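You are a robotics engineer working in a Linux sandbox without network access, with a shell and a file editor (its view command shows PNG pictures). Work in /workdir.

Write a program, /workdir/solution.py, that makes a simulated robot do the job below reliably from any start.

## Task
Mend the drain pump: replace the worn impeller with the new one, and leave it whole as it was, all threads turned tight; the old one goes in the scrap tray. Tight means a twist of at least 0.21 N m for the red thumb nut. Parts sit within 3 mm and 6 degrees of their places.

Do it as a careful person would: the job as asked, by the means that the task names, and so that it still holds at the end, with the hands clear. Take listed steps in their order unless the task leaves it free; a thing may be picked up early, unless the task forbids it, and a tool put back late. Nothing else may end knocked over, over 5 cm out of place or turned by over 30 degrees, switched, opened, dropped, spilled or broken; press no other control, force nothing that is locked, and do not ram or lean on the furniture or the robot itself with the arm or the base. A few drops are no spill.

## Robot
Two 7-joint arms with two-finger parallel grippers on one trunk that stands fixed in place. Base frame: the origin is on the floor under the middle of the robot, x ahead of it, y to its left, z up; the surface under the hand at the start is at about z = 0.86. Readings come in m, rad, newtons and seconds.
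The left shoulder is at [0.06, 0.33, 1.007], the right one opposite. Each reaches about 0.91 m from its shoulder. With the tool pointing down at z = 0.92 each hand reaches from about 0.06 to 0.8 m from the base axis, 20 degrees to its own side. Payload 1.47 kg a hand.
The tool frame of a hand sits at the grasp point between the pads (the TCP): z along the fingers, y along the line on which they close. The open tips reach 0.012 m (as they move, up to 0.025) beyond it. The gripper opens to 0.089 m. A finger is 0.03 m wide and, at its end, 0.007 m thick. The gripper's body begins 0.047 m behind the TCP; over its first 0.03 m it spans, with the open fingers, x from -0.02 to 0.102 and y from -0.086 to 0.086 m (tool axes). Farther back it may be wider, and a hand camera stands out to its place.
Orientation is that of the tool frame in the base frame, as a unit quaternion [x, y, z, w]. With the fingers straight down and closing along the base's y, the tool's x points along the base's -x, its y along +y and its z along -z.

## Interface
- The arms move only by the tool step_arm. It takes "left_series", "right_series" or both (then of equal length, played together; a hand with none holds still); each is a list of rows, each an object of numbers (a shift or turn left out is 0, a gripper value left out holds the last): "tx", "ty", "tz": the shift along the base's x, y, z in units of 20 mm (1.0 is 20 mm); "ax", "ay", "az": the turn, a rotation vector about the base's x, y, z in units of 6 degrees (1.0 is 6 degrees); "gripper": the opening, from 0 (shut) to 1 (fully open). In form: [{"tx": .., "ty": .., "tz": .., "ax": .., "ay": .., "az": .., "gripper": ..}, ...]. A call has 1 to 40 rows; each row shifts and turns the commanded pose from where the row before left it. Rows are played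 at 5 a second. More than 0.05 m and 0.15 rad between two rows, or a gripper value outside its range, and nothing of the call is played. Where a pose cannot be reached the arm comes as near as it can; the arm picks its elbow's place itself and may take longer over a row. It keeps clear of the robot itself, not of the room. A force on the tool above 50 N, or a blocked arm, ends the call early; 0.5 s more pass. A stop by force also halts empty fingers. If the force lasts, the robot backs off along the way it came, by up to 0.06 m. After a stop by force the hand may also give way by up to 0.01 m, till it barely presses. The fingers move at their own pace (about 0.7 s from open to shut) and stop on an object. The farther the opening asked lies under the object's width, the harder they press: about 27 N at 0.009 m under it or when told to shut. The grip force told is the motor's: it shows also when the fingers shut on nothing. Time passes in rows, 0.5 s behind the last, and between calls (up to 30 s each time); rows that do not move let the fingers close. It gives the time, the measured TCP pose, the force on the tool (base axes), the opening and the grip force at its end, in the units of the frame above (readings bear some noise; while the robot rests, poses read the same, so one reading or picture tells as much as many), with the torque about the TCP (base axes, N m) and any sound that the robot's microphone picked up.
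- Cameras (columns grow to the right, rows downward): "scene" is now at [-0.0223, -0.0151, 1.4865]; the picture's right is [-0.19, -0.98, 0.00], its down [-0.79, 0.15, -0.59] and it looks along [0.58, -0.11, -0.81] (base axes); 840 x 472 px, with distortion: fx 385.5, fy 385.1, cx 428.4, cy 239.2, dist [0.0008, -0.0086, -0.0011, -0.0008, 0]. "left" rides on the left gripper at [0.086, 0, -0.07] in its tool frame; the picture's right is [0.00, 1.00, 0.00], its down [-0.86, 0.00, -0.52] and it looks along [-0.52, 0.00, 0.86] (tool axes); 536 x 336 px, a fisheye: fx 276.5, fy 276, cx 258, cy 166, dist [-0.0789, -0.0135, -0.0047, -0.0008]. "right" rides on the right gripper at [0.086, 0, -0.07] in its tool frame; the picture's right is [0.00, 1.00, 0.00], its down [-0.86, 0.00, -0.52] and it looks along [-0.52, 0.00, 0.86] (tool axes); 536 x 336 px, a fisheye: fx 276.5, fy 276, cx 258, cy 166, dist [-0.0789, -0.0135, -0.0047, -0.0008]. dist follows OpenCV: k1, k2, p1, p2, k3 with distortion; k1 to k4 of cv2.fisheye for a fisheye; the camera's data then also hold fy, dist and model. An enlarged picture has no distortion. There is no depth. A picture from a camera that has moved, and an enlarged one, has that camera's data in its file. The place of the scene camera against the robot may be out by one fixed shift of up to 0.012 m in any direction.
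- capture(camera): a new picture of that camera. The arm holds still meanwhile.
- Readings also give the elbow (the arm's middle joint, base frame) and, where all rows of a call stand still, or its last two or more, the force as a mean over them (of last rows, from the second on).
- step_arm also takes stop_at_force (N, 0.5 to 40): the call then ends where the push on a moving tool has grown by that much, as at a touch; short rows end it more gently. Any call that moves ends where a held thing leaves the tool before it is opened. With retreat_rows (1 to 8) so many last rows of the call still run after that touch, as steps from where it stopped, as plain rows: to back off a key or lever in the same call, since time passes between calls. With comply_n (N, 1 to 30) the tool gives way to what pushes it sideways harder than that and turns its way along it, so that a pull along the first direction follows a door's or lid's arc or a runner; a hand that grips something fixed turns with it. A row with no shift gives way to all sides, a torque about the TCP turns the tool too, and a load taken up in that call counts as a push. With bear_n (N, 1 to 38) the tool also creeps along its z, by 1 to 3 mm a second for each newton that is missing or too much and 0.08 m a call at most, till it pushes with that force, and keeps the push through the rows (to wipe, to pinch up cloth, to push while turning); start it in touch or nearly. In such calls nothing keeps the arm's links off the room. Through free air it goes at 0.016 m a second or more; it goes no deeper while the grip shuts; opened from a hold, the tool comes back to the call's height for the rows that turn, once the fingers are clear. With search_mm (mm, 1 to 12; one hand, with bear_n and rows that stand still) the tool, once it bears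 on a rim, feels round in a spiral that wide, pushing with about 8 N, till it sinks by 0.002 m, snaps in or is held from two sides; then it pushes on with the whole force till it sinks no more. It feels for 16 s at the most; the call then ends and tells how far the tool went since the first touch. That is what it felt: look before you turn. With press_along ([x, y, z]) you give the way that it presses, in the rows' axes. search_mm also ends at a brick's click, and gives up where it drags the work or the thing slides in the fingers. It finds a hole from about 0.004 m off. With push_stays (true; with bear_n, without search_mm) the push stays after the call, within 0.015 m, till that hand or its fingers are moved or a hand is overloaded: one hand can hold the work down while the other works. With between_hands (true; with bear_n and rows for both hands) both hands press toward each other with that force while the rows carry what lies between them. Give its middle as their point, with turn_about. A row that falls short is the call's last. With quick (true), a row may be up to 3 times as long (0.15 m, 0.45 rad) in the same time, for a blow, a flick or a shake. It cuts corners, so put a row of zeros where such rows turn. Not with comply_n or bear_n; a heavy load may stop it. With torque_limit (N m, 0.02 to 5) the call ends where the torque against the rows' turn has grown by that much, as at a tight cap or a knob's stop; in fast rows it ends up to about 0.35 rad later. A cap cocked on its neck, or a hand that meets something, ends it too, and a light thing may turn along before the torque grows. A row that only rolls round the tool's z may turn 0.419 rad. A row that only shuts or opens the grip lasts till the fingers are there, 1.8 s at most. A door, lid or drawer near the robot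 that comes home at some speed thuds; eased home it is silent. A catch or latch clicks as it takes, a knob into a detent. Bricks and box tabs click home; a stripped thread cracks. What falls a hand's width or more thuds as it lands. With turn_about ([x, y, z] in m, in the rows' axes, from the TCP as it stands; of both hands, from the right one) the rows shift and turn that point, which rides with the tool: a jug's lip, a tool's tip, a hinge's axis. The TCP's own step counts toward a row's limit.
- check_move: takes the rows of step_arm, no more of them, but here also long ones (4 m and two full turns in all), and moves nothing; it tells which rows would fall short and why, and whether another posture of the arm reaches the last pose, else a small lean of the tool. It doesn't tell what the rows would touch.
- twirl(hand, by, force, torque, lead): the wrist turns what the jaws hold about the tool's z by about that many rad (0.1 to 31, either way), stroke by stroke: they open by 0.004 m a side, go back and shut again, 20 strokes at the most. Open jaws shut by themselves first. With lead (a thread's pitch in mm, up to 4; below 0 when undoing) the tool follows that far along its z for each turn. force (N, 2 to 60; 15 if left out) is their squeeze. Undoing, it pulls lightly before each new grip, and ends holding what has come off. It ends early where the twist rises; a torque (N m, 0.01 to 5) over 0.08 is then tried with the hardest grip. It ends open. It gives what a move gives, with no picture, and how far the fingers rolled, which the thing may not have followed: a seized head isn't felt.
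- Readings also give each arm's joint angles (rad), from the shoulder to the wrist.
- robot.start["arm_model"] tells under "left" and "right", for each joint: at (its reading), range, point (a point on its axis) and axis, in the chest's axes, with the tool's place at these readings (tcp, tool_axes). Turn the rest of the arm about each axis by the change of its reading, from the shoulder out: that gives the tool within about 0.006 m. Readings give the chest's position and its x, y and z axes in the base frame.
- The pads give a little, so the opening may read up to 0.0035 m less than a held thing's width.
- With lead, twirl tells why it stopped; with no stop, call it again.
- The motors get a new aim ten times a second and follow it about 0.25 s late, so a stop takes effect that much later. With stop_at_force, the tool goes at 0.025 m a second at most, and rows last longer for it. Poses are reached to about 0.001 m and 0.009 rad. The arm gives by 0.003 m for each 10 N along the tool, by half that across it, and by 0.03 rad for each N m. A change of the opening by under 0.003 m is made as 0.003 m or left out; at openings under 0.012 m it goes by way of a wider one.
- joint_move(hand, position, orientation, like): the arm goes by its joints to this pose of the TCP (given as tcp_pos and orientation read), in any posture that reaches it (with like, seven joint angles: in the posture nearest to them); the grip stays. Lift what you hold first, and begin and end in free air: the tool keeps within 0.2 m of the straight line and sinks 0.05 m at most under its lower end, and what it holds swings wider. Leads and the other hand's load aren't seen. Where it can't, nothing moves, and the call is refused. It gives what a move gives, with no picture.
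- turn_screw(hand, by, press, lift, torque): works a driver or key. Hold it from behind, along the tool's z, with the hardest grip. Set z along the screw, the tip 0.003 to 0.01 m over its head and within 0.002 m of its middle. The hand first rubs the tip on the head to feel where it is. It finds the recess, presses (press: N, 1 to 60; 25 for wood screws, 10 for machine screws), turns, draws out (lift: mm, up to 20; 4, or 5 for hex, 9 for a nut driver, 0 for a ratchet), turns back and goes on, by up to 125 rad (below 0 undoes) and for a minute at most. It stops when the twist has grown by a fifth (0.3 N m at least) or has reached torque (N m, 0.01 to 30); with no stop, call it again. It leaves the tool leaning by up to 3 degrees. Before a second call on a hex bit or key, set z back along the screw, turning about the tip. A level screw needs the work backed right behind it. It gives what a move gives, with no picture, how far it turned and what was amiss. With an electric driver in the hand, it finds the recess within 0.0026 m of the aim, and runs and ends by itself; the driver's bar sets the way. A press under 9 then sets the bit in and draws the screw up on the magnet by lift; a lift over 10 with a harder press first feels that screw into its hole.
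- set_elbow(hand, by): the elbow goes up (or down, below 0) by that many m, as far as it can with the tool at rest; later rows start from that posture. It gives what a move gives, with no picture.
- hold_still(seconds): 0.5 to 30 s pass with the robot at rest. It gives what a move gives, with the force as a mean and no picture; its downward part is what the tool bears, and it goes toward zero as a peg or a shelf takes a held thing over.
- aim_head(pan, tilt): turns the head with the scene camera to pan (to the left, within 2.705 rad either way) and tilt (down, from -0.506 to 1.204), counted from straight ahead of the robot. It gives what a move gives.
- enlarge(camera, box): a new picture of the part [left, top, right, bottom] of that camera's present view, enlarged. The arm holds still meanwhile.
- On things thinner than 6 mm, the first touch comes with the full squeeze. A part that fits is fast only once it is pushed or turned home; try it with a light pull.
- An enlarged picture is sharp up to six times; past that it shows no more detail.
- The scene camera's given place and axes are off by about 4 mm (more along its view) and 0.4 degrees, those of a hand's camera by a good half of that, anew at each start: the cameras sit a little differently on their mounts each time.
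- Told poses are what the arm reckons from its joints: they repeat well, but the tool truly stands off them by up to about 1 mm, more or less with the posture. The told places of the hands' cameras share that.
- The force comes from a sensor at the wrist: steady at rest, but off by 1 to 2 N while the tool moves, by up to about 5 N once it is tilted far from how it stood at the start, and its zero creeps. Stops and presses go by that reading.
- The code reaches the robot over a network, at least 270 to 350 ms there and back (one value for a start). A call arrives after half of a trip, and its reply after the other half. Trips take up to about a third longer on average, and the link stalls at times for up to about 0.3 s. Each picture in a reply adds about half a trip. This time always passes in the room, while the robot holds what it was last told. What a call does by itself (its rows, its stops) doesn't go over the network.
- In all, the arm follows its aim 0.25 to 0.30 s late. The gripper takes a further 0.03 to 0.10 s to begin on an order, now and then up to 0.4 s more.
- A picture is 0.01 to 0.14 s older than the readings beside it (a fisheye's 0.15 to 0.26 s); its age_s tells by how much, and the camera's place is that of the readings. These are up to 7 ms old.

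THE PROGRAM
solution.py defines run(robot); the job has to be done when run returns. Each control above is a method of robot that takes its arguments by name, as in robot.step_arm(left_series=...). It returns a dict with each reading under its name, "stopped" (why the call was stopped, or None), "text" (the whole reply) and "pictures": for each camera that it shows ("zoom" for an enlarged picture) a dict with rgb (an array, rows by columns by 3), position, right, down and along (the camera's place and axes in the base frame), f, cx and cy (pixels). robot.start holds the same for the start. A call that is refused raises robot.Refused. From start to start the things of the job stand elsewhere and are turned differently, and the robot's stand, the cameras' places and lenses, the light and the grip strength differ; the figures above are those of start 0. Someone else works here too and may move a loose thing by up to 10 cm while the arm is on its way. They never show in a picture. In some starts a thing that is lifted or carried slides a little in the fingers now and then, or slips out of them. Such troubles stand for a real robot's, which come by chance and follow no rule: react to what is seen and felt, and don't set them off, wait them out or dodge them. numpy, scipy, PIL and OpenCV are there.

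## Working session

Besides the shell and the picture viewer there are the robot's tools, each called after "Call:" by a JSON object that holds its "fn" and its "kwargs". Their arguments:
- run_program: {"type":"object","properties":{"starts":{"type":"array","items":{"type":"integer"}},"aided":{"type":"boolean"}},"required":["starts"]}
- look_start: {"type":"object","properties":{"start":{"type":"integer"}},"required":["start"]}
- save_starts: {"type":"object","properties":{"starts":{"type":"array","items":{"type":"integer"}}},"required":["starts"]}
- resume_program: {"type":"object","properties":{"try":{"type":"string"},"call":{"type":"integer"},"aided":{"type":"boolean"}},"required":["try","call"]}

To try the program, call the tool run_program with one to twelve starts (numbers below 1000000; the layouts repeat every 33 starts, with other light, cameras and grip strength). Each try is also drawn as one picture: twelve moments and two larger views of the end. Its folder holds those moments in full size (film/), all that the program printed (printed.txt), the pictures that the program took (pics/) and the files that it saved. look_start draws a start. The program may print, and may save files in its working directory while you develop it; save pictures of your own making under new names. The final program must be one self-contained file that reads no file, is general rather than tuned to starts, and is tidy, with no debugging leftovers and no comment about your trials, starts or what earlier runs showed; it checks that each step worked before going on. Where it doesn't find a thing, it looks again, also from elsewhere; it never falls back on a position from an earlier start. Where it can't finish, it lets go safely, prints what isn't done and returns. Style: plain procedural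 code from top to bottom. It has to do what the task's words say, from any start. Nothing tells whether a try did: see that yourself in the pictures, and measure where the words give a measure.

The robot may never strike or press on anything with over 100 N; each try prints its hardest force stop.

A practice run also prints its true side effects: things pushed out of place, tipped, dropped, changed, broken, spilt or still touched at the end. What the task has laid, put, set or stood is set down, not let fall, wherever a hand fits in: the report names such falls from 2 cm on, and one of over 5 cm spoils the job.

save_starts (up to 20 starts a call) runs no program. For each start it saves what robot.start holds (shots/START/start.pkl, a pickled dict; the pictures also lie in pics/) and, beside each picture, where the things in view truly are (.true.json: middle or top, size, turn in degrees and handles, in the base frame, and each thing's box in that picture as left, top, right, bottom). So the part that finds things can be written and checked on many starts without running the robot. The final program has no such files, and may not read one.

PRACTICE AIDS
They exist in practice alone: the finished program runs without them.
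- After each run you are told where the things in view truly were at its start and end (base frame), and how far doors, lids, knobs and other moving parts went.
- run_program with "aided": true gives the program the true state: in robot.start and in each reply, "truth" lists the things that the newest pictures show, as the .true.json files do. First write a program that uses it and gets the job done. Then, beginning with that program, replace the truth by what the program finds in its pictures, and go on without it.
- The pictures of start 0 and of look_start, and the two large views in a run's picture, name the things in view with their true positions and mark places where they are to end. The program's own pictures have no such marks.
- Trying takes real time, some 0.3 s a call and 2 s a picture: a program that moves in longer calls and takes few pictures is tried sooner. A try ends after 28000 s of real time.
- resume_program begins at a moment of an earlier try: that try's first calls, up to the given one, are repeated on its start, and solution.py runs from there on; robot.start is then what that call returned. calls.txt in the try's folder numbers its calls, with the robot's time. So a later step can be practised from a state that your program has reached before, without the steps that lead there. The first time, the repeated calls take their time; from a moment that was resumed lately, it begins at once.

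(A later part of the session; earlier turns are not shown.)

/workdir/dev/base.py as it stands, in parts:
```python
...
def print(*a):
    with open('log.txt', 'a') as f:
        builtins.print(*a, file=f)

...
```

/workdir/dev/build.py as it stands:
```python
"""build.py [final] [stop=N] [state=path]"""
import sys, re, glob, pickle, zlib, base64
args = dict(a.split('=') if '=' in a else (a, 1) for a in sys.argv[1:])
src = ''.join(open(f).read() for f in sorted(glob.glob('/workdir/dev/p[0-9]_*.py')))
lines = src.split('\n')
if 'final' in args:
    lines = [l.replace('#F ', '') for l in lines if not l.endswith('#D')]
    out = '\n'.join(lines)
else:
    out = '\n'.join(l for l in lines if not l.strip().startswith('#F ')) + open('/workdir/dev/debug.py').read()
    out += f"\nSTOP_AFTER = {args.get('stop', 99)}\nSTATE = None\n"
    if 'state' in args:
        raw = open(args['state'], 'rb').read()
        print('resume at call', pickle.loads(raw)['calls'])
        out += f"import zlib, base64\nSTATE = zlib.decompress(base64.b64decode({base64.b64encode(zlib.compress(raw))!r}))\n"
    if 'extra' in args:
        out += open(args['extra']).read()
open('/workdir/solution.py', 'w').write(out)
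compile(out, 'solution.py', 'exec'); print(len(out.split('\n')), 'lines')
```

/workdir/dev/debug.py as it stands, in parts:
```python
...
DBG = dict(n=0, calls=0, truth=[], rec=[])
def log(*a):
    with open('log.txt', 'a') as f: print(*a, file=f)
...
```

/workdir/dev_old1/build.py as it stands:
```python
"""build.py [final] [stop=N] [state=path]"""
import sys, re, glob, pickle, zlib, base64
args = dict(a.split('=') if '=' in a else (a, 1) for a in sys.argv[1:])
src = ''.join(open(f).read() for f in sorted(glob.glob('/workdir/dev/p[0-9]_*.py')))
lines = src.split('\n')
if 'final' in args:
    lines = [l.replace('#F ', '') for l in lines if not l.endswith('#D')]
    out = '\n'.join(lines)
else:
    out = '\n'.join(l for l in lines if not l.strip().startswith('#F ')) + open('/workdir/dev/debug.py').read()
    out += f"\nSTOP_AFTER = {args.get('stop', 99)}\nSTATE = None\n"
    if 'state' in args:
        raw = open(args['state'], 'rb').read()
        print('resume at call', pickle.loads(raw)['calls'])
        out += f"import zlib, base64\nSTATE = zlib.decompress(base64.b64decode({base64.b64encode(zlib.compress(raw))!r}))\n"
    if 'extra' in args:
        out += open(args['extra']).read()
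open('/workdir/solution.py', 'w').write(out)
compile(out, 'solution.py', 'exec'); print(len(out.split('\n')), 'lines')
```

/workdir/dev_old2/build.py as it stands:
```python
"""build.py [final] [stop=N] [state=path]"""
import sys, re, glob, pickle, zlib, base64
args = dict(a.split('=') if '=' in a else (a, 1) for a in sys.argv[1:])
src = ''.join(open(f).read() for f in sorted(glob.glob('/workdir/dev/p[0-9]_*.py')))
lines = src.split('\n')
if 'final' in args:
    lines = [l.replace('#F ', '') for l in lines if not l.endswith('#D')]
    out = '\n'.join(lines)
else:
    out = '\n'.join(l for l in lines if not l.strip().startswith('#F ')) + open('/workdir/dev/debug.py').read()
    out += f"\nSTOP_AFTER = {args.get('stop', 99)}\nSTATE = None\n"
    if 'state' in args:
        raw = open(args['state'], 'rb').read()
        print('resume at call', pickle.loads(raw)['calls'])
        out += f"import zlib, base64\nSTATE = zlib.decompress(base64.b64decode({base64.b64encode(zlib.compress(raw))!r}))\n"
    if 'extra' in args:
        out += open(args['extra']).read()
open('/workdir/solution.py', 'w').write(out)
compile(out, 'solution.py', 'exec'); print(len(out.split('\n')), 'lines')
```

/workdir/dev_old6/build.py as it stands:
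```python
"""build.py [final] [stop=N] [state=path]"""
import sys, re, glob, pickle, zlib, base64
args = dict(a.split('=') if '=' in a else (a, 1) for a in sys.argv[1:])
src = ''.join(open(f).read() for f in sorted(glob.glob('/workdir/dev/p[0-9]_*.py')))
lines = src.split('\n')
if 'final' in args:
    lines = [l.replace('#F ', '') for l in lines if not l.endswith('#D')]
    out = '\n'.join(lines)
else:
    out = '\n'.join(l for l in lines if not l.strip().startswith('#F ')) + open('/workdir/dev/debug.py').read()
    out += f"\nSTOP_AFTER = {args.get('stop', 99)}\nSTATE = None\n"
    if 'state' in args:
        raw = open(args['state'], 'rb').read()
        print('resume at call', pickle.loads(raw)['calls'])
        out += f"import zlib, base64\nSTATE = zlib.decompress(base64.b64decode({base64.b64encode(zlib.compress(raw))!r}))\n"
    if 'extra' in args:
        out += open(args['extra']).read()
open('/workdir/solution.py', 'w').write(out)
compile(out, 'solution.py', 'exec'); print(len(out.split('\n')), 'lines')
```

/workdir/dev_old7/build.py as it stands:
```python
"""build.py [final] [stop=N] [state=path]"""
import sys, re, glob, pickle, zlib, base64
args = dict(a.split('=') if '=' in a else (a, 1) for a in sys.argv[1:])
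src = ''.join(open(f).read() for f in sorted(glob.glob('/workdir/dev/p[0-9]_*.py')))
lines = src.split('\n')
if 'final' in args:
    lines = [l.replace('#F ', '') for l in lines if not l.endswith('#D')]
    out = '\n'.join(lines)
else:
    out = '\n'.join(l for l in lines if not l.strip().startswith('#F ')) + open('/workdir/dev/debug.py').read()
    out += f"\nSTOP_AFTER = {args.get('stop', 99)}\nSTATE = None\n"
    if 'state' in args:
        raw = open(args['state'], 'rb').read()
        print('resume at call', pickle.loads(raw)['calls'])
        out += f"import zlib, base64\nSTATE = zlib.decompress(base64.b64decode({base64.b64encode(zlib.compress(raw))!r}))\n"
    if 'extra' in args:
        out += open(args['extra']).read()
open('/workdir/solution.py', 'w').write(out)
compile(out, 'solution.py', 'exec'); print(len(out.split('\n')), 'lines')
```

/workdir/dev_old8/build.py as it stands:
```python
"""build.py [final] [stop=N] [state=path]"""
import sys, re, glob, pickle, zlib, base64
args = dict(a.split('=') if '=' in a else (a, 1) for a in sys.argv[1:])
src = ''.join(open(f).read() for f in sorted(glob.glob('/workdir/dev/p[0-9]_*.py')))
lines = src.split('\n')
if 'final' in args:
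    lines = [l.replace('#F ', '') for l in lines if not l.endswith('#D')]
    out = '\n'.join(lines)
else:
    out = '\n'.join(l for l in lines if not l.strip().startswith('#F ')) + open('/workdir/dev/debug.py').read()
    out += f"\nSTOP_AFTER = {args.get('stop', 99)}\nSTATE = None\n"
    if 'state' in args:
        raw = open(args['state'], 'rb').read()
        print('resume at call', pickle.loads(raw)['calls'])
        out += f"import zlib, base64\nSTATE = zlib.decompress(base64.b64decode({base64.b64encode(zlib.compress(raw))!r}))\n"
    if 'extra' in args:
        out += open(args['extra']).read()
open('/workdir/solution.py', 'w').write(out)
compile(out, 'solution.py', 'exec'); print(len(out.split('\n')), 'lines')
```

Call:
{"fn": "run_program", "kwargs": {"starts": [400,401,402,403,404,405,406,407,408,409,410,411]}}

```text
start 400: the program ran to its end; ended at 1194 s after 570 calls; force stops 0; side effects: none; picture: runs/050_start400/film.png
truly, at the start (base frame, m): drain pump motor middle [0.386, -0.179, 0.934], turned -77.0 degrees; new impeller middle [0.308, 0.022, 0.877], turned 84.0 degrees; pump cover middle [0.375, -0.181, 0.976], turned -77.0 degrees; red thumb nut middle [0.374, -0.127, 0.995], turned -77.0 degrees; red thumb nut middle [0.397, -0.231, 0.995], turned -77.0 degrees; drain scrap top [0.435, 0.06, 0.864], turned 90.0 degrees; scrap tray middle [0.435, 0.06, 0.866], turned 90.0 degrees; spares dish middle [0.308, 0.022, 0.866], turned 84.0 degrees; silver bangle middle [0.55, 0.09, 0.864], turned 90.0 degrees; button back middle [0.529, -0.021, 0.862], turned 90.0 degrees; button back middle [0.518, -0.066, 0.862], turned 90.0 degrees; folded glasses middle [0.55, 0.23, 0.881], turned -100.0 degrees; cloth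 button shell middle [0.588, -0.002, 0.862], turned 90.0 degrees; cloth button shell middle [0.572, -0.048, 0.862], turned 90.0 degrees; button back middle [0.547, -0.099, 0.862], turned 90.0 degrees; button press ram middle [0.73, -0.12, 1.123], slid to -0.0 (shut 0.0, open 0.092)
truly, at the end (base frame, m): drain pump motor middle [0.385, -0.179, 0.934], turned -78.0 degrees; new impeller middle [0.385, -0.179, 0.943], turned 103.0 degrees; pump cover middle [0.375, -0.181, 0.976], turned -78.0 degrees; red thumb nut middle [0.373, -0.127, 0.995], turned -124.0 degrees; red thumb nut middle [0.396, -0.231, 0.995], turned -75.0 degrees; worn impeller middle [0.435, 0.06, 0.877], turned -88.0 degrees; drain scrap top [0.435, 0.06, 0.864], turned 90.0 degrees; pump leaflet middle [0.35, -0.558, 0.993], turned -88.0 degrees; ironing press dial middle [0.469, 0.56, 0.893], turned to -0.0 degrees (shut 0.0, open 150.0)
truly, parts that move: button press ram slides from 0 (shut) to 92 (open) mm: -0 at the start, -0 to -0 on the way, -0 at the end; ironing press dial turns from 0 (shut) to 150 (open) degrees: -0 at the start, -0 to -0 on the way, -0 at the end; ultrasonic cleaner start button slides from 0 (shut) to 3 (open) mm: -0 at the start, -0 to -0 on the way, -0 at the end
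The nuts bear 0.39 and 0.38 N m.

start 401: the program ran to its end; ended at 1165 s after 562 calls; force stops 0; side effects: none; picture: runs/050_start401/film.png
truly, at the start (base frame, m): drain pump motor middle [0.465, -0.065, 0.934], turned -121.0 degrees; new impeller middle [0.397, 0.138, 0.877], turned 100.0 degrees; pump cover middle [0.456, -0.059, 0.976], turned -121.0 degrees; red thumb nut middle [0.493, -0.02, 0.995], turned -121.0 degrees; red thumb nut middle [0.438, -0.11, 0.995], turned -121.0 degrees; drain scrap top [0.535, 0.11, 0.864], turned 90.0 degrees; pump leaflet middle [0.421, -0.516, 0.993], turned -92.0 degrees; spares dish middle [0.397, 0.138, 0.866], turned 100.0 degrees; button back middle [0.626, -0.106, 0.862], turned 90.0 degrees; button back middle [0.618, -0.016, 0.862], turned 90.0 degrees
truly, at the end (base frame, m): drain pump motor middle [0.466, -0.065, 0.934], turned -122.0 degrees; new impeller middle [0.466, -0.065, 0.943], turned 59.0 degrees; pump cover middle [0.456, -0.06, 0.976], turned -122.0 degrees; red thumb nut middle [0.494, -0.021, 0.995], turned -172.0 degrees; red thumb nut middle [0.437, -0.11, 0.995], turned 166.0 degrees; worn impeller middle [0.534, 0.111, 0.877], turned -120.0 degrees; drain scrap top [0.535, 0.11, 0.864], turned 90.0 degrees; pump leaflet middle [0.421, -0.516, 0.993], turned -92.0 degrees
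truly, parts that move: button press ram slides from 0 (shut) to 92 (open) mm: -0 at the start, -0 to -0 on the way, -0 at the end
The nuts bear 0.49 and 0.45 N m.

start 402: the program ran to its end; ended at 1166 s after 557 calls; force stops 0; side effects: none; picture: runs/050_start402/film.png
truly, at the start (base frame, m): drain pump motor middle [0.425, -0.068, 0.934], turned -83.0 degrees; new impeller middle [0.308, 0.202, 0.877], turned 84.0 degrees; pump cover middle [0.414, -0.07, 0.976], turned -83.0 degrees; red thumb nut middle [0.418, -0.016, 0.995], turned -83.0 degrees; red thumb nut middle [0.432, -0.121, 0.995], turned -83.0 degrees; drain scrap top [0.435, 0.16, 0.864], turned 90.0 degrees; scrap tray middle [0.435, 0.16, 0.866], turned 90.0 degrees; spares dish middle [0.308, 0.202, 0.866], turned 84.0 degrees; button back middle [0.529, 0.079, 0.862], turned 90.0 degrees; button back middle [0.518, 0.034, 0.862], turned 90.0 degrees; button back middle [0.526, -0.056, 0.862], turned 90.0 degrees; silver bangle middle [0.55, 0.19, 0.864], turned 90.0 degrees; button press ram middle [0.73, -0.02, 1.123], slid to -0.0 (shut 0.0, open 0.092); red thread spool middle [0.58, -0.28, 0.885], turned 90.0 degrees; button back middle [0.547, 0.001, 0.862], turned 90.0 degrees; cloth button shell middle [0.572, 0.052, 0.862], turned 90.0 degrees
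truly, at the end (base frame, m): drain pump motor middle [0.423, -0.068, 0.934], turned -83.0 degrees; new impeller middle [0.424, -0.068, 0.943], turned 96.0 degrees; pump cover middle [0.413, -0.069, 0.976], turned -83.0 degrees; red thumb nut middle [0.417, -0.016, 0.995], turned -126.0 degrees; red thumb nut middle [0.43, -0.121, 0.995], turned -163.0 degrees; worn impeller middle [0.435, 0.161, 0.877], turned 166.0 degrees; drain scrap top [0.435, 0.16, 0.864], turned 90.0 degrees; pump leaflet middle [0.536, -0.686, 0.993], turned -62.0 degrees; ironing press dial middle [0.469, 0.66, 0.893], turned to 0.0 degrees (shut 0.0, open 150.0)
truly, parts that move: button press ram slides from 0 (shut) to 92 (open) mm: -0 at the start, -0 to -0 on the way, -0 at the end; ironing press dial turns from 0 (shut) to 150 (open) degrees: 0 at the start, 0 to 0 on the way, 0 at the end; bobbin winder power switch turns from 0 (shut) to 50 (open) degrees: -0 at the start, -0 to -0 on the way, -0 at the end
The nuts bear 0.44 and 0.37 N m.

start 403: the program ran to its end; ended at 1217 s after 562 calls; force stops 0; side effects: none; picture: runs/050_start403/film.png
truly, at the start (base frame, m): drain pump motor middle [0.47, -0.068, 0.934], turned -81.0 degrees; new impeller middle [0.379, 0.128, 0.877], turned 83.0 degrees; pump cover middle [0.459, -0.069, 0.976], turned -81.0 degrees; red thumb nut middle [0.461, -0.015, 0.995], turned -81.0 degrees; red thumb nut middle [0.478, -0.12, 0.995], turned -81.0 degrees; drain scrap top [0.535, 0.11, 0.864], turned 90.0 degrees; spares dish middle [0.379, 0.128, 0.866], turned 83.0 degrees; button back middle [0.626, -0.106, 0.862], turned 90.0 degrees; button back middle [0.618, -0.016, 0.862], turned 90.0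 degrees; pump leaflet middle [0.432, -0.505, 0.993], turned -87.0 degrees; button back middle [0.647, -0.049, 0.862], turned 90.0 degrees; scrap tray middle [0.535, 0.11, 0.866], turned 90.0 degrees; button back middle [0.629, 0.029, 0.862], turned 90.0 degrees; cloth button shell middle [0.681, -0.083, 0.862], turned 90.0 degrees; empty bobbin middle [0.69, -0.2, 0.866], turned 90.0 degrees
truly, at the end (base frame, m): drain pump motor middle [0.469, -0.067, 0.934], turned -81.0 degrees; new impeller middle [0.47, -0.067, 0.943], turned 90.0 degrees; pump cover middle [0.459, -0.069, 0.976], turned -81.0 degrees; red thumb nut middle [0.461, -0.015, 0.995], turned -125.0 degrees; red thumb nut middle [0.478, -0.12, 0.995], turned -149.0 degrees; worn impeller middle [0.537, 0.11, 0.877], turned 131.0 degrees; drain scrap top [0.535, 0.11, 0.864], turned 90.0 degrees; pump leaflet middle [0.432, -0.505, 0.993], turned -87.0 degrees
truly, parts that move: button press ram slides from 0 (shut) to 92 (open) mm: -0 at the start, -0 to -0 on the way, -0 at the end
The nuts bear 0.34 and 0.39 N m.

start 404: the program ran to its end; ended at 1237 s after 580 calls; force stops 0; side effects: none; picture: runs/050_start404/film.png
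truly, at the start (base frame, m): drain pump motor middle [0.445, -0.111, 0.934], turned -126.0 degrees; new impeller middle [0.391, 0.132, 0.877], turned 84.0 degrees; pump cover middle [0.436, -0.104, 0.976], turned -126.0 degrees; red thumb nut middle [0.476, -0.068, 0.995], turned -126.0 degrees; red thumb nut middle [0.414, -0.154, 0.995], turned -126.0 degrees; drain scrap top [0.535, 0.11, 0.864], turned 90.0 degrees; spares dish middle [0.391, 0.132, 0.866], turned 84.0 degrees; button back middle [0.626, -0.106, 0.862], turned 90.0 degrees; pump leaflet middle [0.457, -0.523, 0.993], turned -88.0 degrees; button back middle [0.618, -0.016, 0.862], turned 90.0 degrees; button back middle [0.647, -0.049, 0.862], turned 90.0 degrees
truly, at the end (base frame, m): drain pump motor middle [0.445, -0.11, 0.934], turned -125.0 degrees; new impeller middle [0.445, -0.109, 0.943], turned 55.0 degrees; pump cover middle [0.437, -0.103, 0.976], turned -125.0 degrees; red thumb nut middle [0.476, -0.067, 0.995], turned 171.0 degrees; red thumb nut middle [0.414, -0.153, 0.995], turned 141.0 degrees; worn impeller middle [0.535, 0.109, 0.877], turned 161.0 degrees; drain scrap top [0.535, 0.11, 0.864], turned 90.0 degrees; pump leaflet middle [0.457, -0.523, 0.993], turned -88.0 degrees
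truly, parts that move: button press ram slides from 0 (shut) to 92 (open) mm: -0 at the start, -0 to -0 on the way, -0 at the end
screw on the second nut: the fingers missed the second nut
The nuts bear 0.34 and 0.46 N m.

start 405: the program ran to its end; ended at 1276 s after 586 calls; force stops 0; side effects: none; picture: runs/050_start405/film.png
truly, at the start (base frame, m): drain pump motor middle [0.353, -0.018, 0.934], turned -91.0 degrees; new impeller middle [0.348, 0.191, 0.877], turned 104.0 degrees; pump cover middle [0.342, -0.018, 0.976], turned -91.0 degrees; red thumb nut middle [0.354, 0.035, 0.995], turned -91.0 degrees; red thumb nut middle [0.352, -0.071, 0.995], turned -91.0 degrees; drain scrap top [0.485, 0.16, 0.864], turned 90.0 degrees; button back middle [0.576, -0.056, 0.862], turned 90.0 degrees; button back middle [0.568, 0.034, 0.862], turned 90.0 degrees; spares dish middle [0.348, 0.191, 0.866], turned 104.0 degrees; button back middle [0.597, 0.001, 0.862], turned 90.0 degrees; cloth button shell middle [0.631, -0.033, 0.862], turned 90.0 degrees; empty bobbin middle [0.64, -0.15, 0.866], turned 90.0 degrees; button back middle [0.579, 0.079, 0.862], turned 90.0 degrees; empty bobbin middle [0.64, -0.185, 0.866], turned 90.0 degrees; scrap tray middle [0.485, 0.16, 0.866], turned 90.0 degrees; button press ram middle [0.78, -0.02, 1.123], slid to -0.0 (shut 0.0, open 0.092)
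truly, at the end (base frame, m): drain pump motor middle [0.353, -0.027, 0.934], turned -95.0 degrees; new impeller middle [0.353, -0.027, 0.943], turned 84.0 degrees; pump cover middle [0.342, -0.026, 0.976], turned -95.0 degrees; red thumb nut middle [0.357, 0.026, 0.995], turned -148.0 degrees; red thumb nut middle [0.348, -0.08, 0.995], turned -169.0 degrees; worn impeller middle [0.486, 0.161, 0.877], turned 170.0 degrees; drain scrap top [0.485, 0.16, 0.864], turned 90.0 degrees; pump leaflet middle [0.368, -0.529, 0.993], turned -91.0 degrees
truly, parts that move: button press ram slides from 0 (shut) to 92 (open) mm: -0 at the start, -0 to -0 on the way, -0 at the end
The nuts bear 0.37 and 0.38 N m.

start 406: the program ran to its end; ended at 1176 s after 550 calls; force stops 0; side effects: none; picture: runs/050_start406/film.png
truly, at the start (base frame, m): drain pump motor middle [0.409, -0.096, 0.934], turned -137.0 degrees; new impeller middle [0.354, 0.118, 0.877], turned 89.0 degrees; pump cover middle [0.401, -0.088, 0.976], turned -137.0 degrees; red thumb nut middle [0.447, -0.06, 0.995], turned -137.0 degrees; red thumb nut middle [0.37, -0.132, 0.995], turned -137.0 degrees; drain scrap top [0.485, 0.16, 0.864], turned 90.0 degrees; spares dish middle [0.354, 0.118, 0.866], turned 89.0 degrees; scrap tray middle [0.485, 0.16, 0.866], turned 90.0 degrees; pump leaflet middle [0.416, -0.487, 0.993], turned -90.0 degrees; button back middle [0.576, -0.056, 0.862], turned 90.0 degrees; red thread spool middle [0.63, -0.28, 0.885], turned 90.0 degrees; button back middle [0.579, 0.079, 0.862], turned 90.0 degrees; button back middle [0.568, 0.034, 0.862], turned 90.0 degrees
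truly, at the end (base frame, m): drain pump motor middle [0.405, -0.095, 0.934], turned -135.0 degrees; new impeller middle [0.405, -0.094, 0.943], turned 45.0 degrees; pump cover middle [0.398, -0.087, 0.976], turned -135.0 degrees; red thumb nut middle [0.442, -0.057, 0.995], turned -164.0 degrees; red thumb nut middle [0.368, -0.132, 0.995], turned 161.0 degrees; worn impeller middle [0.485, 0.16, 0.877], turned 27.0 degrees; drain scrap top [0.485, 0.16, 0.864], turned 90.0 degrees; pump leaflet middle [0.416, -0.487, 0.993], turned -90.0 degrees
truly, parts that move: button press ram slides from 0 (shut) to 92 (open) mm: -0 at the start, -0 to -0 on the way, -0 at the end
The nuts bear 0.35 and 0.37 N m.

start 407: the program ran to its end; ended at 1174 s after 552 calls; force stops 0; side effects: none; picture: runs/050_start407/film.png
truly, at the start (base frame, m): drain pump motor middle [0.424, -0.023, 0.934], turned -84.0 degrees; new impeller middle [0.309, 0.17, 0.877], turned 87.0 degrees; pump cover middle [0.414, -0.024, 0.976], turned -84.0 degrees; red thumb nut middle [0.419, 0.03, 0.995], turned -84.0 degrees; red thumb nut middle [0.43, -0.076, 0.995], turned -84.0 degrees; drain scrap top [0.435, 0.21, 0.864], turned 90.0 degrees; spares dish middle [0.309, 0.17, 0.866], turned 87.0 degrees; scrap tray middle [0.435, 0.21, 0.866], turned 90.0 degrees; button back middle [0.529, 0.129, 0.862], turned 90.0 degrees; button back middle [0.518, 0.084, 0.862], turned 90.0 degrees; red thread spool middle [0.58, -0.23, 0.885], turned 90.0 degrees; silver bangle middle [0.55, 0.24, 0.864], turned 90.0 degrees; empty bobbin middle [0.59, -0.17, 0.866], turned 90.0 degrees; red thread spool middle [0.591, -0.27, 0.885], turned 87.0 degrees;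 button back middle [0.526, -0.006, 0.862], turned 90.0 degrees; empty bobbin middle [0.59, -0.135, 0.866], turned 90.0 degrees
truly, at the end (base frame, m): drain pump motor middle [0.426, -0.025, 0.934], turned -86.0 degrees; new impeller middle [0.427, -0.025, 0.943], turned 92.0 degrees; pump cover middle [0.416, -0.025, 0.976], turned -86.0 degrees; red thumb nut middle [0.422, 0.028, 0.995], turned -130.0 degrees; red thumb nut middle [0.43, -0.077, 0.995], turned -153.0 degrees; worn impeller middle [0.435, 0.212, 0.877], turned -152.0 degrees; drain scrap top [0.435, 0.21, 0.864], turned 90.0 degrees; pump leaflet middle [0.502, -0.479, 0.993], turned -106.0 degrees
truly, parts that move: button press ram slides from 0 (shut) to 92 (open) mm: -0 at the start, -0 to -0 on the way, -0 at the end; bobbin winder power switch turns from 0 (shut) to 50 (open) degrees: -0 at the start, -0 to -0 on the way, -0 at the end
The nuts bear 0.36 and 0.38 N m.

start 408: the program ran to its end; ended at 1271 s after 583 calls; force stops 0; side effects: none; picture: runs/050_start408/film.png
truly, at the start (base frame, m): drain pump motor middle [0.523, -0.169, 0.934], turned -80.0 degrees; new impeller middle [0.394, 0.041, 0.877], turned 88.0 degrees; pump cover middle [0.512, -0.171, 0.976], turned -80.0 degrees; red thumb nut middle [0.514, -0.117, 0.995], turned -80.0 degrees; red thumb nut middle [0.532, -0.221, 0.995], turned -80.0 degrees; drain scrap top [0.535, 0.06, 0.864], turned 90.0 degrees; spares dish middle [0.394, 0.041, 0.866], turned 88.0 degrees; scrap tray middle [0.535, 0.06, 0.866], turned 90.0 degrees; button back middle [0.618, -0.066, 0.862], turned 90.0 degrees; button back middle [0.629, -0.021, 0.862], turned 90.0 degrees; silver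 bangle middle [0.65, 0.09, 0.864], turned 90.0 degrees; button back middle [0.647, -0.099, 0.862], turned 90.0 degrees; pump leaflet middle [0.432, -0.598, 0.993], turned -85.0 degrees; button back middle [0.626, -0.156, 0.862], turned 90.0 degrees
truly, at the end (base frame, m): drain pump motor middle [0.521, -0.169, 0.934], turned -80.0 degrees; new impeller middle [0.522, -0.169, 0.943], turned 101.0 degrees; pump cover middle [0.511, -0.171, 0.976], turned -80.0 degrees; red thumb nut middle [0.512, -0.117, 0.995], turned -120.0 degrees; red thumb nut middle [0.531, -0.221, 0.995], turned 175.0 degrees; worn impeller middle [0.536, 0.06, 0.877], turned 157.0 degrees; drain scrap top [0.535, 0.06, 0.864], turned 90.0 degrees; pump leaflet middle [0.415, -0.598, 0.993], turned -81.0 degrees
truly, parts that move: button press ram slides from 0 (shut) to 92 (open) mm: -0 at the start, -0 to -0 on the way, -0 at the end
screw on the second nut: the second nut is no longer there
The nuts bear 0.38 and 0.34 N m.

start 409: the program ran to its end; ended at 1228 s after 582 calls; force stops 0; side effects: none; picture: runs/050_start409/film.png
truly, at the start (base frame, m): drain pump motor middle [0.459, -0.028, 0.934], turned -77.0 degrees; new impeller middle [0.355, 0.154, 0.877], turned 95.0 degrees; pump cover middle [0.448, -0.031, 0.976], turned -77.0 degrees; red thumb nut middle [0.447, 0.023, 0.995], turned -77.0 degrees; red thumb nut middle [0.471, -0.08, 0.995], turned -77.0 degrees; drain scrap top [0.485, 0.21, 0.864], turned 90.0 degrees; spares dish middle [0.355, 0.154, 0.866], turned 95.0 degrees; scrap tray middle [0.485, 0.21, 0.866], turned 90.0 degrees; pump leaflet middle [0.407, -0.39, 0.993], turned -95.0 degrees; button back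 middle [0.576, -0.006, 0.862], turned 90.0 degrees; button back middle [0.579, 0.129, 0.862], turned 90.0 degrees; button back middle [0.568, 0.084, 0.862], turned 90.0 degrees; red thread spool middle [0.63, -0.23, 0.885], turned 90.0 degrees; silver bangle middle [0.6, 0.24, 0.864], turned 90.0 degrees; empty bobbin middle [0.64, -0.135, 0.866], turned 90.0 degrees; empty bobbin middle [0.64, -0.1, 0.866], turned 90.0 degrees
truly, at the end (base frame, m): drain pump motor middle [0.459, -0.028, 0.934], turned -77.0 degrees; new impeller middle [0.459, -0.028, 0.943], turned 104.0 degrees; pump cover middle [0.448, -0.031, 0.976], turned -77.0 degrees; red thumb nut middle [0.446, 0.023, 0.995], turned -125.0 degrees; red thumb nut middle [0.471, -0.08, 0.995], turned -72.0 degrees; worn impeller middle [0.486, 0.209, 0.877], turned 170.0 degrees; drain scrap top [0.485, 0.21, 0.864], turned 90.0 degrees; pump leaflet middle [0.407, -0.39, 0.993], turned -95.0 degrees
truly, parts that move: button press ram slides from 0 (shut) to 92 (open) mm: -0 at the start, -0 to -0 on the way, -0 at the end
screw on the second nut: the second nut is no longer there
The nuts bear 0.34 and 0.38 N m.

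start 410: the program ran to its end; ended at 1125 s after 520 calls; force stops 0; side effects: none; picture: runs/050_start410/film.png
truly, at the start (base frame, m): drain pump motor middle [0.374, -0.167, 0.934], turned -78.0 degrees; new impeller middle [0.283, 0.096, 0.877], turned 100.0 degrees; pump cover middle [0.363, -0.169, 0.976], turned -78.0 degrees; red thumb nut middle [0.363, -0.115, 0.995], turned -78.0 degrees; red thumb nut middle [0.385, -0.219, 0.995], turned -78.0 degrees; drain scrap top [0.435, 0.16, 0.864], turned 90.0 degrees; spares dish middle [0.283, 0.096, 0.866], turned 100.0 degrees; scrap tray middle [0.435, 0.16, 0.866], turned 90.0 degrees; button back middle [0.518, 0.034, 0.862], turned 90.0 degrees; button back middle [0.529, 0.079, 0.862], turned 90.0 degrees; button back middle [0.526, -0.056, 0.862], turned 90.0 degrees; button back middle [0.547, 0.001, 0.862], turned 90.0 degrees; cloth button shell middle [0.572, 0.052, 0.862], turned 90.0 degrees; pump leaflet middle [0.356, -0.504, 0.993], turned -95.0 degrees; cloth button shell middle [0.581, -0.033, 0.862], turned 90.0 degrees; cloth button shell middle [0.588, 0.098, 0.862], turned 90.0 degrees
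truly, at the end (base frame, m): drain pump motor middle [0.374, -0.168, 0.934], turned -78.0 degrees; new impeller middle [0.374, -0.167, 0.943], turned 104.0 degrees; pump cover middle [0.364, -0.17, 0.976], turned -78.0 degrees; red thumb nut middle [0.363, -0.116, 0.995], turned -139.0 degrees; red thumb nut middle [0.385, -0.219, 0.995], turned -158.0 degrees; worn impeller middle [0.435, 0.16, 0.877], turned 161.0 degrees; drain scrap top [0.435, 0.16, 0.864], turned 90.0 degrees; pump leaflet middle [0.356, -0.504, 0.993], turned -95.0 degrees; ironing press dial middle [0.469, 0.66, 0.893], turned to 0.0 degrees (shut 0.0, open 150.0); measuring jug middle [0.58, -0.51, 0.932], turned -120.0 degrees
truly, parts that move: button press ram slides from 0 (shut) to 92 (open) mm: -0 at the start, -0 to -0 on the way, -0 at the end; ironing press dial turns from 0 (shut) to 150 (open) degrees: 0 at the start, 0 to 0 on the way, 0 at the end
The nuts bear 0.38 and 0.36 N m.

start 411: the program ran to its end; ended at 1247 s after 599 calls; force stops 0; side effects: none; picture: runs/050_start411/film.png
truly, at the start (base frame, m): drain pump motor middle [0.545, -0.082, 0.934], turned -131.0 degrees; new impeller middle [0.453, 0.144, 0.877], turned 101.0 degrees; pump cover middle [0.537, -0.074, 0.976], turned -131.0 degrees; red thumb nut middle [0.58, -0.041, 0.995], turned -131.0 degrees; red thumb nut middle [0.51, -0.122, 0.995], turned -131.0 degrees; drain scrap top [0.585, 0.16, 0.864], turned 90.0 degrees; spares dish middle [0.453, 0.144, 0.866], turned 101.0 degrees; scrap tray middle [0.585, 0.16, 0.866], turned 90.0 degrees
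truly, at the end (base frame, m): drain pump motor middle [0.545, -0.081, 0.934], turned -131.0 degrees; new impeller middle [0.546, -0.081, 0.943], turned 48.0 degrees; lint strainer middle [0.546, -0.08, 0.953], turned -131.0 degrees; pump cover middle [0.537, -0.074, 0.976], turned -131.0 degrees; red thumb nut middle [0.58, -0.041, 0.995], turned -179.0 degrees; red thumb nut middle [0.51, -0.121, 0.995], turned 163.0 degrees; worn impeller middle [0.584, 0.16, 0.877], turned 168.0 degrees; drain scrap top [0.585, 0.16, 0.864], turned 90.0 degrees; pump leaflet middle [0.5, -0.498, 0.993], turned -83.0 degrees
truly, parts that move: button press ram slides from 0 (shut) to 92 (open) mm: -0 at the start, -0 to -0 on the way, -0 at the end
screw on the second nut: the second nut is no longer there
The nuts bear 0.34 and 0.34 N m.
```

```bash
cd /workdir; cmp solution.py tmp/final_v1.py && echo same; ls runs/050_start408 runs/050_start408/film; ls runs/050_start408/pics | wc -l; head -c 1500 runs/050_start408/calls.txt
```

```text
same
runs/050_start408:
calls.txt
film
film.png
pics
printed.txt
solution.py

runs/050_start408/film:
00_0s.png
01_42s.png
02_95s.png
03_136s.png
04_196s.png
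05_308s.png
06_427s.png
07_660s.png
08_773s.png
09_906s.png
10_1121s.png
11_1271s.png
144
1 1.4 s step_arm
2 7.4 s step_arm
3 8.9 s step_arm
4 14.5 s step_arm
5 15.9 s aim_head
6 16.2 s capture
7 26.4 s step_arm
8 29.5 s step_arm
9 29.8 s enlarge
10 34.9 s step_arm
11 35.2 s enlarge
12 37.6 s step_arm
13 38.0 s enlarge
14 41.6 s step_arm
15 42.0 s enlarge
16 44.4 s step_arm
17 44.7 s enlarge
18 48.9 s step_arm
19 49.2 s capture
20 52.2 s step_arm
21 52.5 s enlarge
22 55.3 s step_arm
23 56.5 s step_arm
24 58.3 s step_arm
25 60.8 s step_arm
26 63.0 s step_arm
27 65.3 s step_arm
28 67.8 s step_arm
29 70.1 s step_arm
30 72.5 s step_arm
31 74.7 s step_arm
32 77.1 s step_arm
33 79.4 s step_arm
34 81.6 s step_arm
35 83.9 s step_arm
36 86.2 s step_arm
37 88.5 s step_arm
38 90.8 s step_arm
39 93.1 s step_arm
40 95.3 s step_arm
41 97.6 s step_arm
42 99.9 s step_arm
43 102.2 s step_arm
44 104.6 s step_arm
45 105.7 s step_arm
46 108.0 s step_arm
47 110.3 s step_arm
48 112.8 s step_arm
49 115.2 s step_arm
50 117.5 s step_arm
51 119.7 s step_arm
52 122.2 s step_arm
53 124.5 s step_arm
54 126.7 s step_arm
55 129.0 s step_arm
56 131.5 s step_arm
57 133.9 s step_arm
58 136.2 s step_arm
59 138.6 s step_arm
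60 140.9 s step_arm
61 143.1 s step_arm
62 145.4 s step_arm
63 147.7 s step_arm
64 150.0 s step_arm
65 152.3 s step_arm
66 154.6 s step_arm
67 156.8 s step_arm
68 159.1 s step_arm
69 161.4 s step_arm
70 163.7 s step_arm
71 166.0 s step_arm
72 168.2 s step_arm
73 170.5 s step_arm
74 172.8 s step_arm
75 175.1 s step_arm
76 177.4 s step_arm
77 179.7 s step_arm
78 182.0 s step_arm
79
```

View /workdir/runs/050_start408/film.png

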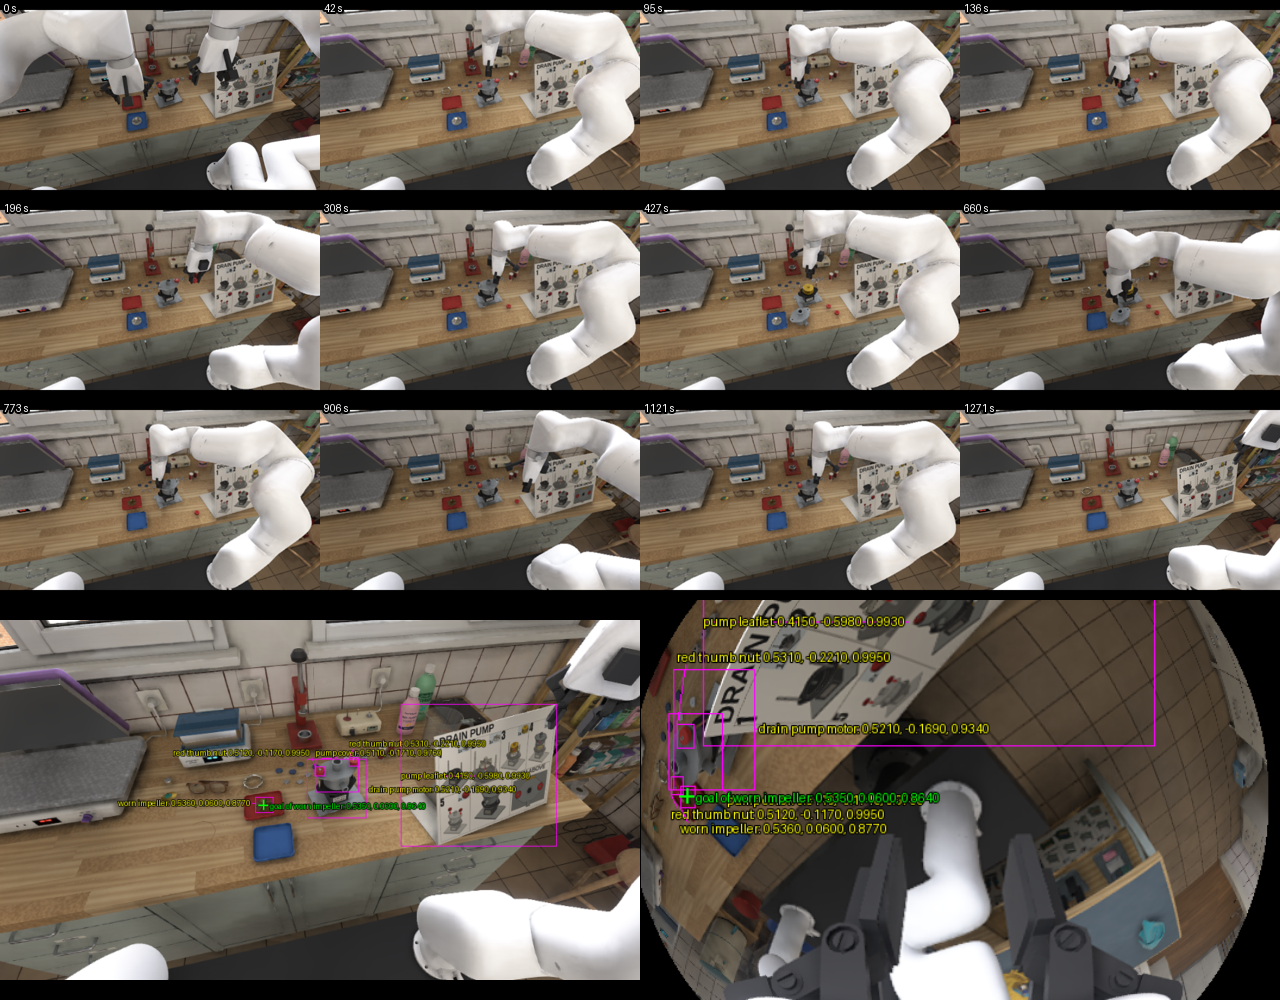

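```bash
cd /workdir; awk '$2>860 && $2<1000' runs/050_start408/calls.txt | tr '\n' ';' | cut -c1-2500; echo; ls runs/050_start408/pics | grep png | tail -28 | tr '\n' ' '; cat runs/050_start408/pics/$(ls runs/050_start408/pics | grep json | tail -12 | head -1) | tr -d ' \n' | cut -c1-600
```

```text
386 861.7 s step_arm;387 864.0 s step_arm;388 866.3 s step_arm;389 868.5 s step_arm;390 870.8 s step_arm;391 873.1 s step_arm;392 875.4 s step_arm;393 877.5 s step_arm;394 879.0 s step_arm;395 880.5 s step_arm;396 883.6 s step_arm;397 883.9 s enlarge;398 887.4 s step_arm;399 887.8 s enlarge;400 889.3 s step_arm;401 895.0 s step_arm;402 895.3 s enlarge;403 897.0 s step_arm;404 904.4 s step_arm;405 906.0 s step_arm;406 906.4 s enlarge;407 909.0 s step_arm;408 909.4 s enlarge;409 912.8 s step_arm;410 913.1 s enlarge;411 918.9 s step_arm;412 919.2 s enlarge;413 922.7 s step_arm;414 923.0 s enlarge;415 926.7 s step_arm;416 927.0 s enlarge;417 932.7 s step_arm;418 933.0 s enlarge;419 936.5 s step_arm;420 936.8 s enlarge;421 941.7 s step_arm;422 943.4 s step_arm;423 949.8 s step_arm;424 951.7 s step_arm;425 953.2 s step_arm;426 955.9 s step_arm;427 959.4 s step_arm;428 962.1 s step_arm;429 962.4 s enlarge;430 963.6 s enlarge;431 972.2 s step_arm;432 973.4 s step_arm;433 974.5 s step_arm;434 975.6 s step_arm;435 976.7 s step_arm;436 979.7 s step_arm;437 981.6 s step_arm;438 982.7 s step_arm;439 985.2 s step_arm;440 987.5 s step_arm;441 989.8 s step_arm;442 992.4 s step_arm;443 994.9 s step_arm;444 997.2 s step_arm;445 999.4 s step_arm;

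355_zoom.png 365_zoom.png 367_zoom.png 370_zoom.png 376_zoom.png 377_zoom.png 430_zoom.png 449_zoom.png 451_zoom.png 454_zoom.png 459_zoom.png 461_zoom.png 463_zoom.png 465_zoom.png 467_zoom.png 469_zoom.png 471_zoom.png 473_zoom.png 483_zoom.png 484_zoom.png 513_zoom.png 561_zoom.png 563_zoom.png 593_zoom.png 618_zoom.png 628_zoom.png 638_zoom.png 640_zoom.png {"position":[0.456,-0.217,1.1772],"right":[1.0,-0.0026,-0.0014],"down":[-0.0015,-0.8557,0.5175],"along":[-0.0026,-0.5174,-0.8557],"f":1999.5,"cx":264.0,"cy":594.3,"age_s":0.226}
```

```bash
cd /workdir; python - <<'EOF'
import cv2, numpy as np
ims=[cv2.imread('runs/050_start408/film/'+n) for n in ('00_0s.png','08_773s.png','09_906s.png','11_1271s.png')]
print(ims[0].shape)
h,w=ims[0].shape[:2]
ims=[cv2.resize(i[:int(h*.8), int(w*.4):], None, fx=1.3, fy=1.3) for i in ims]
cv2.imwrite('tmp/a.png', np.vstack([np.hstack(ims[:2]), np.hstack(ims[2:])]))
EOF
```

```text
(400, 640, 3)
```

View /workdir/tmp/a.png

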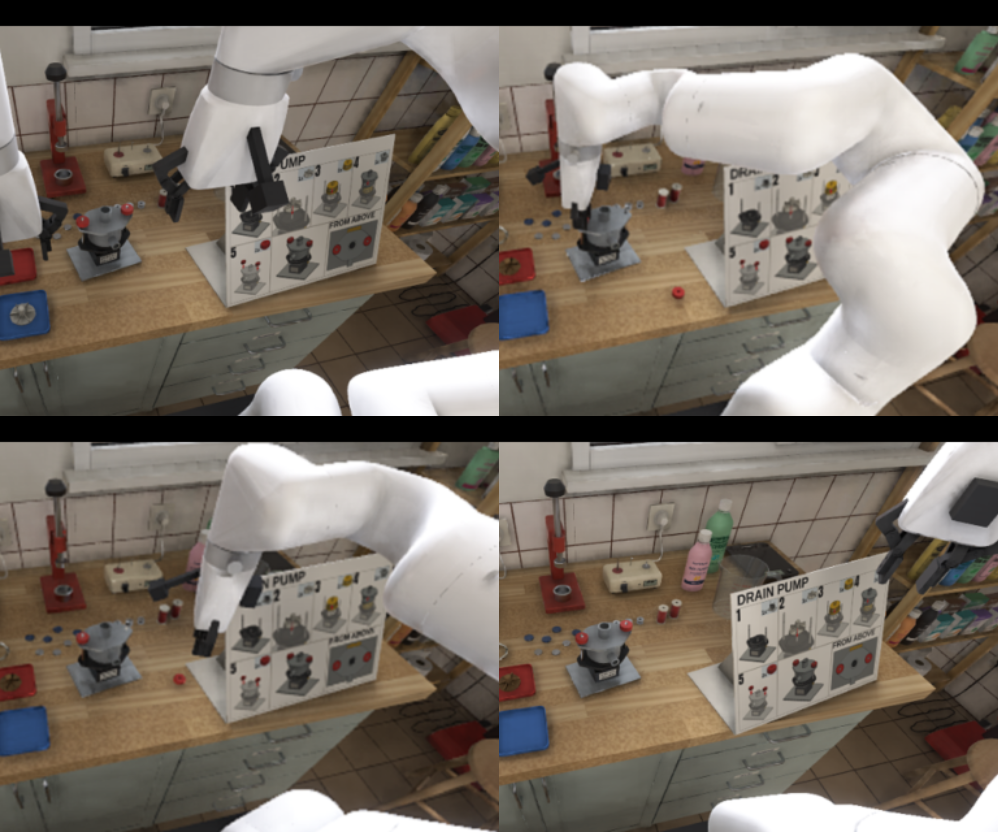

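```bash
cd /workdir; cat > tmp/x7.py <<'EOF'

_play = play
def play(job, hand, rows, **options):
    out = _play(job, hand, rows, **options)
    if job['lost']: DBG['watch'] = 4
    if DBG.get('watch', 0) > 0:
        DBG['watch'] -= 1
        for cam in ('scene', hand):
            job['robot'].capture(camera=cam)
            ts = [(t['centre'], t['yaw'], t.get('size')) for t in DBG['truth'] if 'leaflet' in t['name']]
            if ts: break
        log('LEAF', ts, 'elbow', job['now'][hand + '_elbow'], job['now'][hand + '_joint angles'])
    return out
EOF
python dev/build.py extra=tmp/x7.py
```

```text
1976 lines
```

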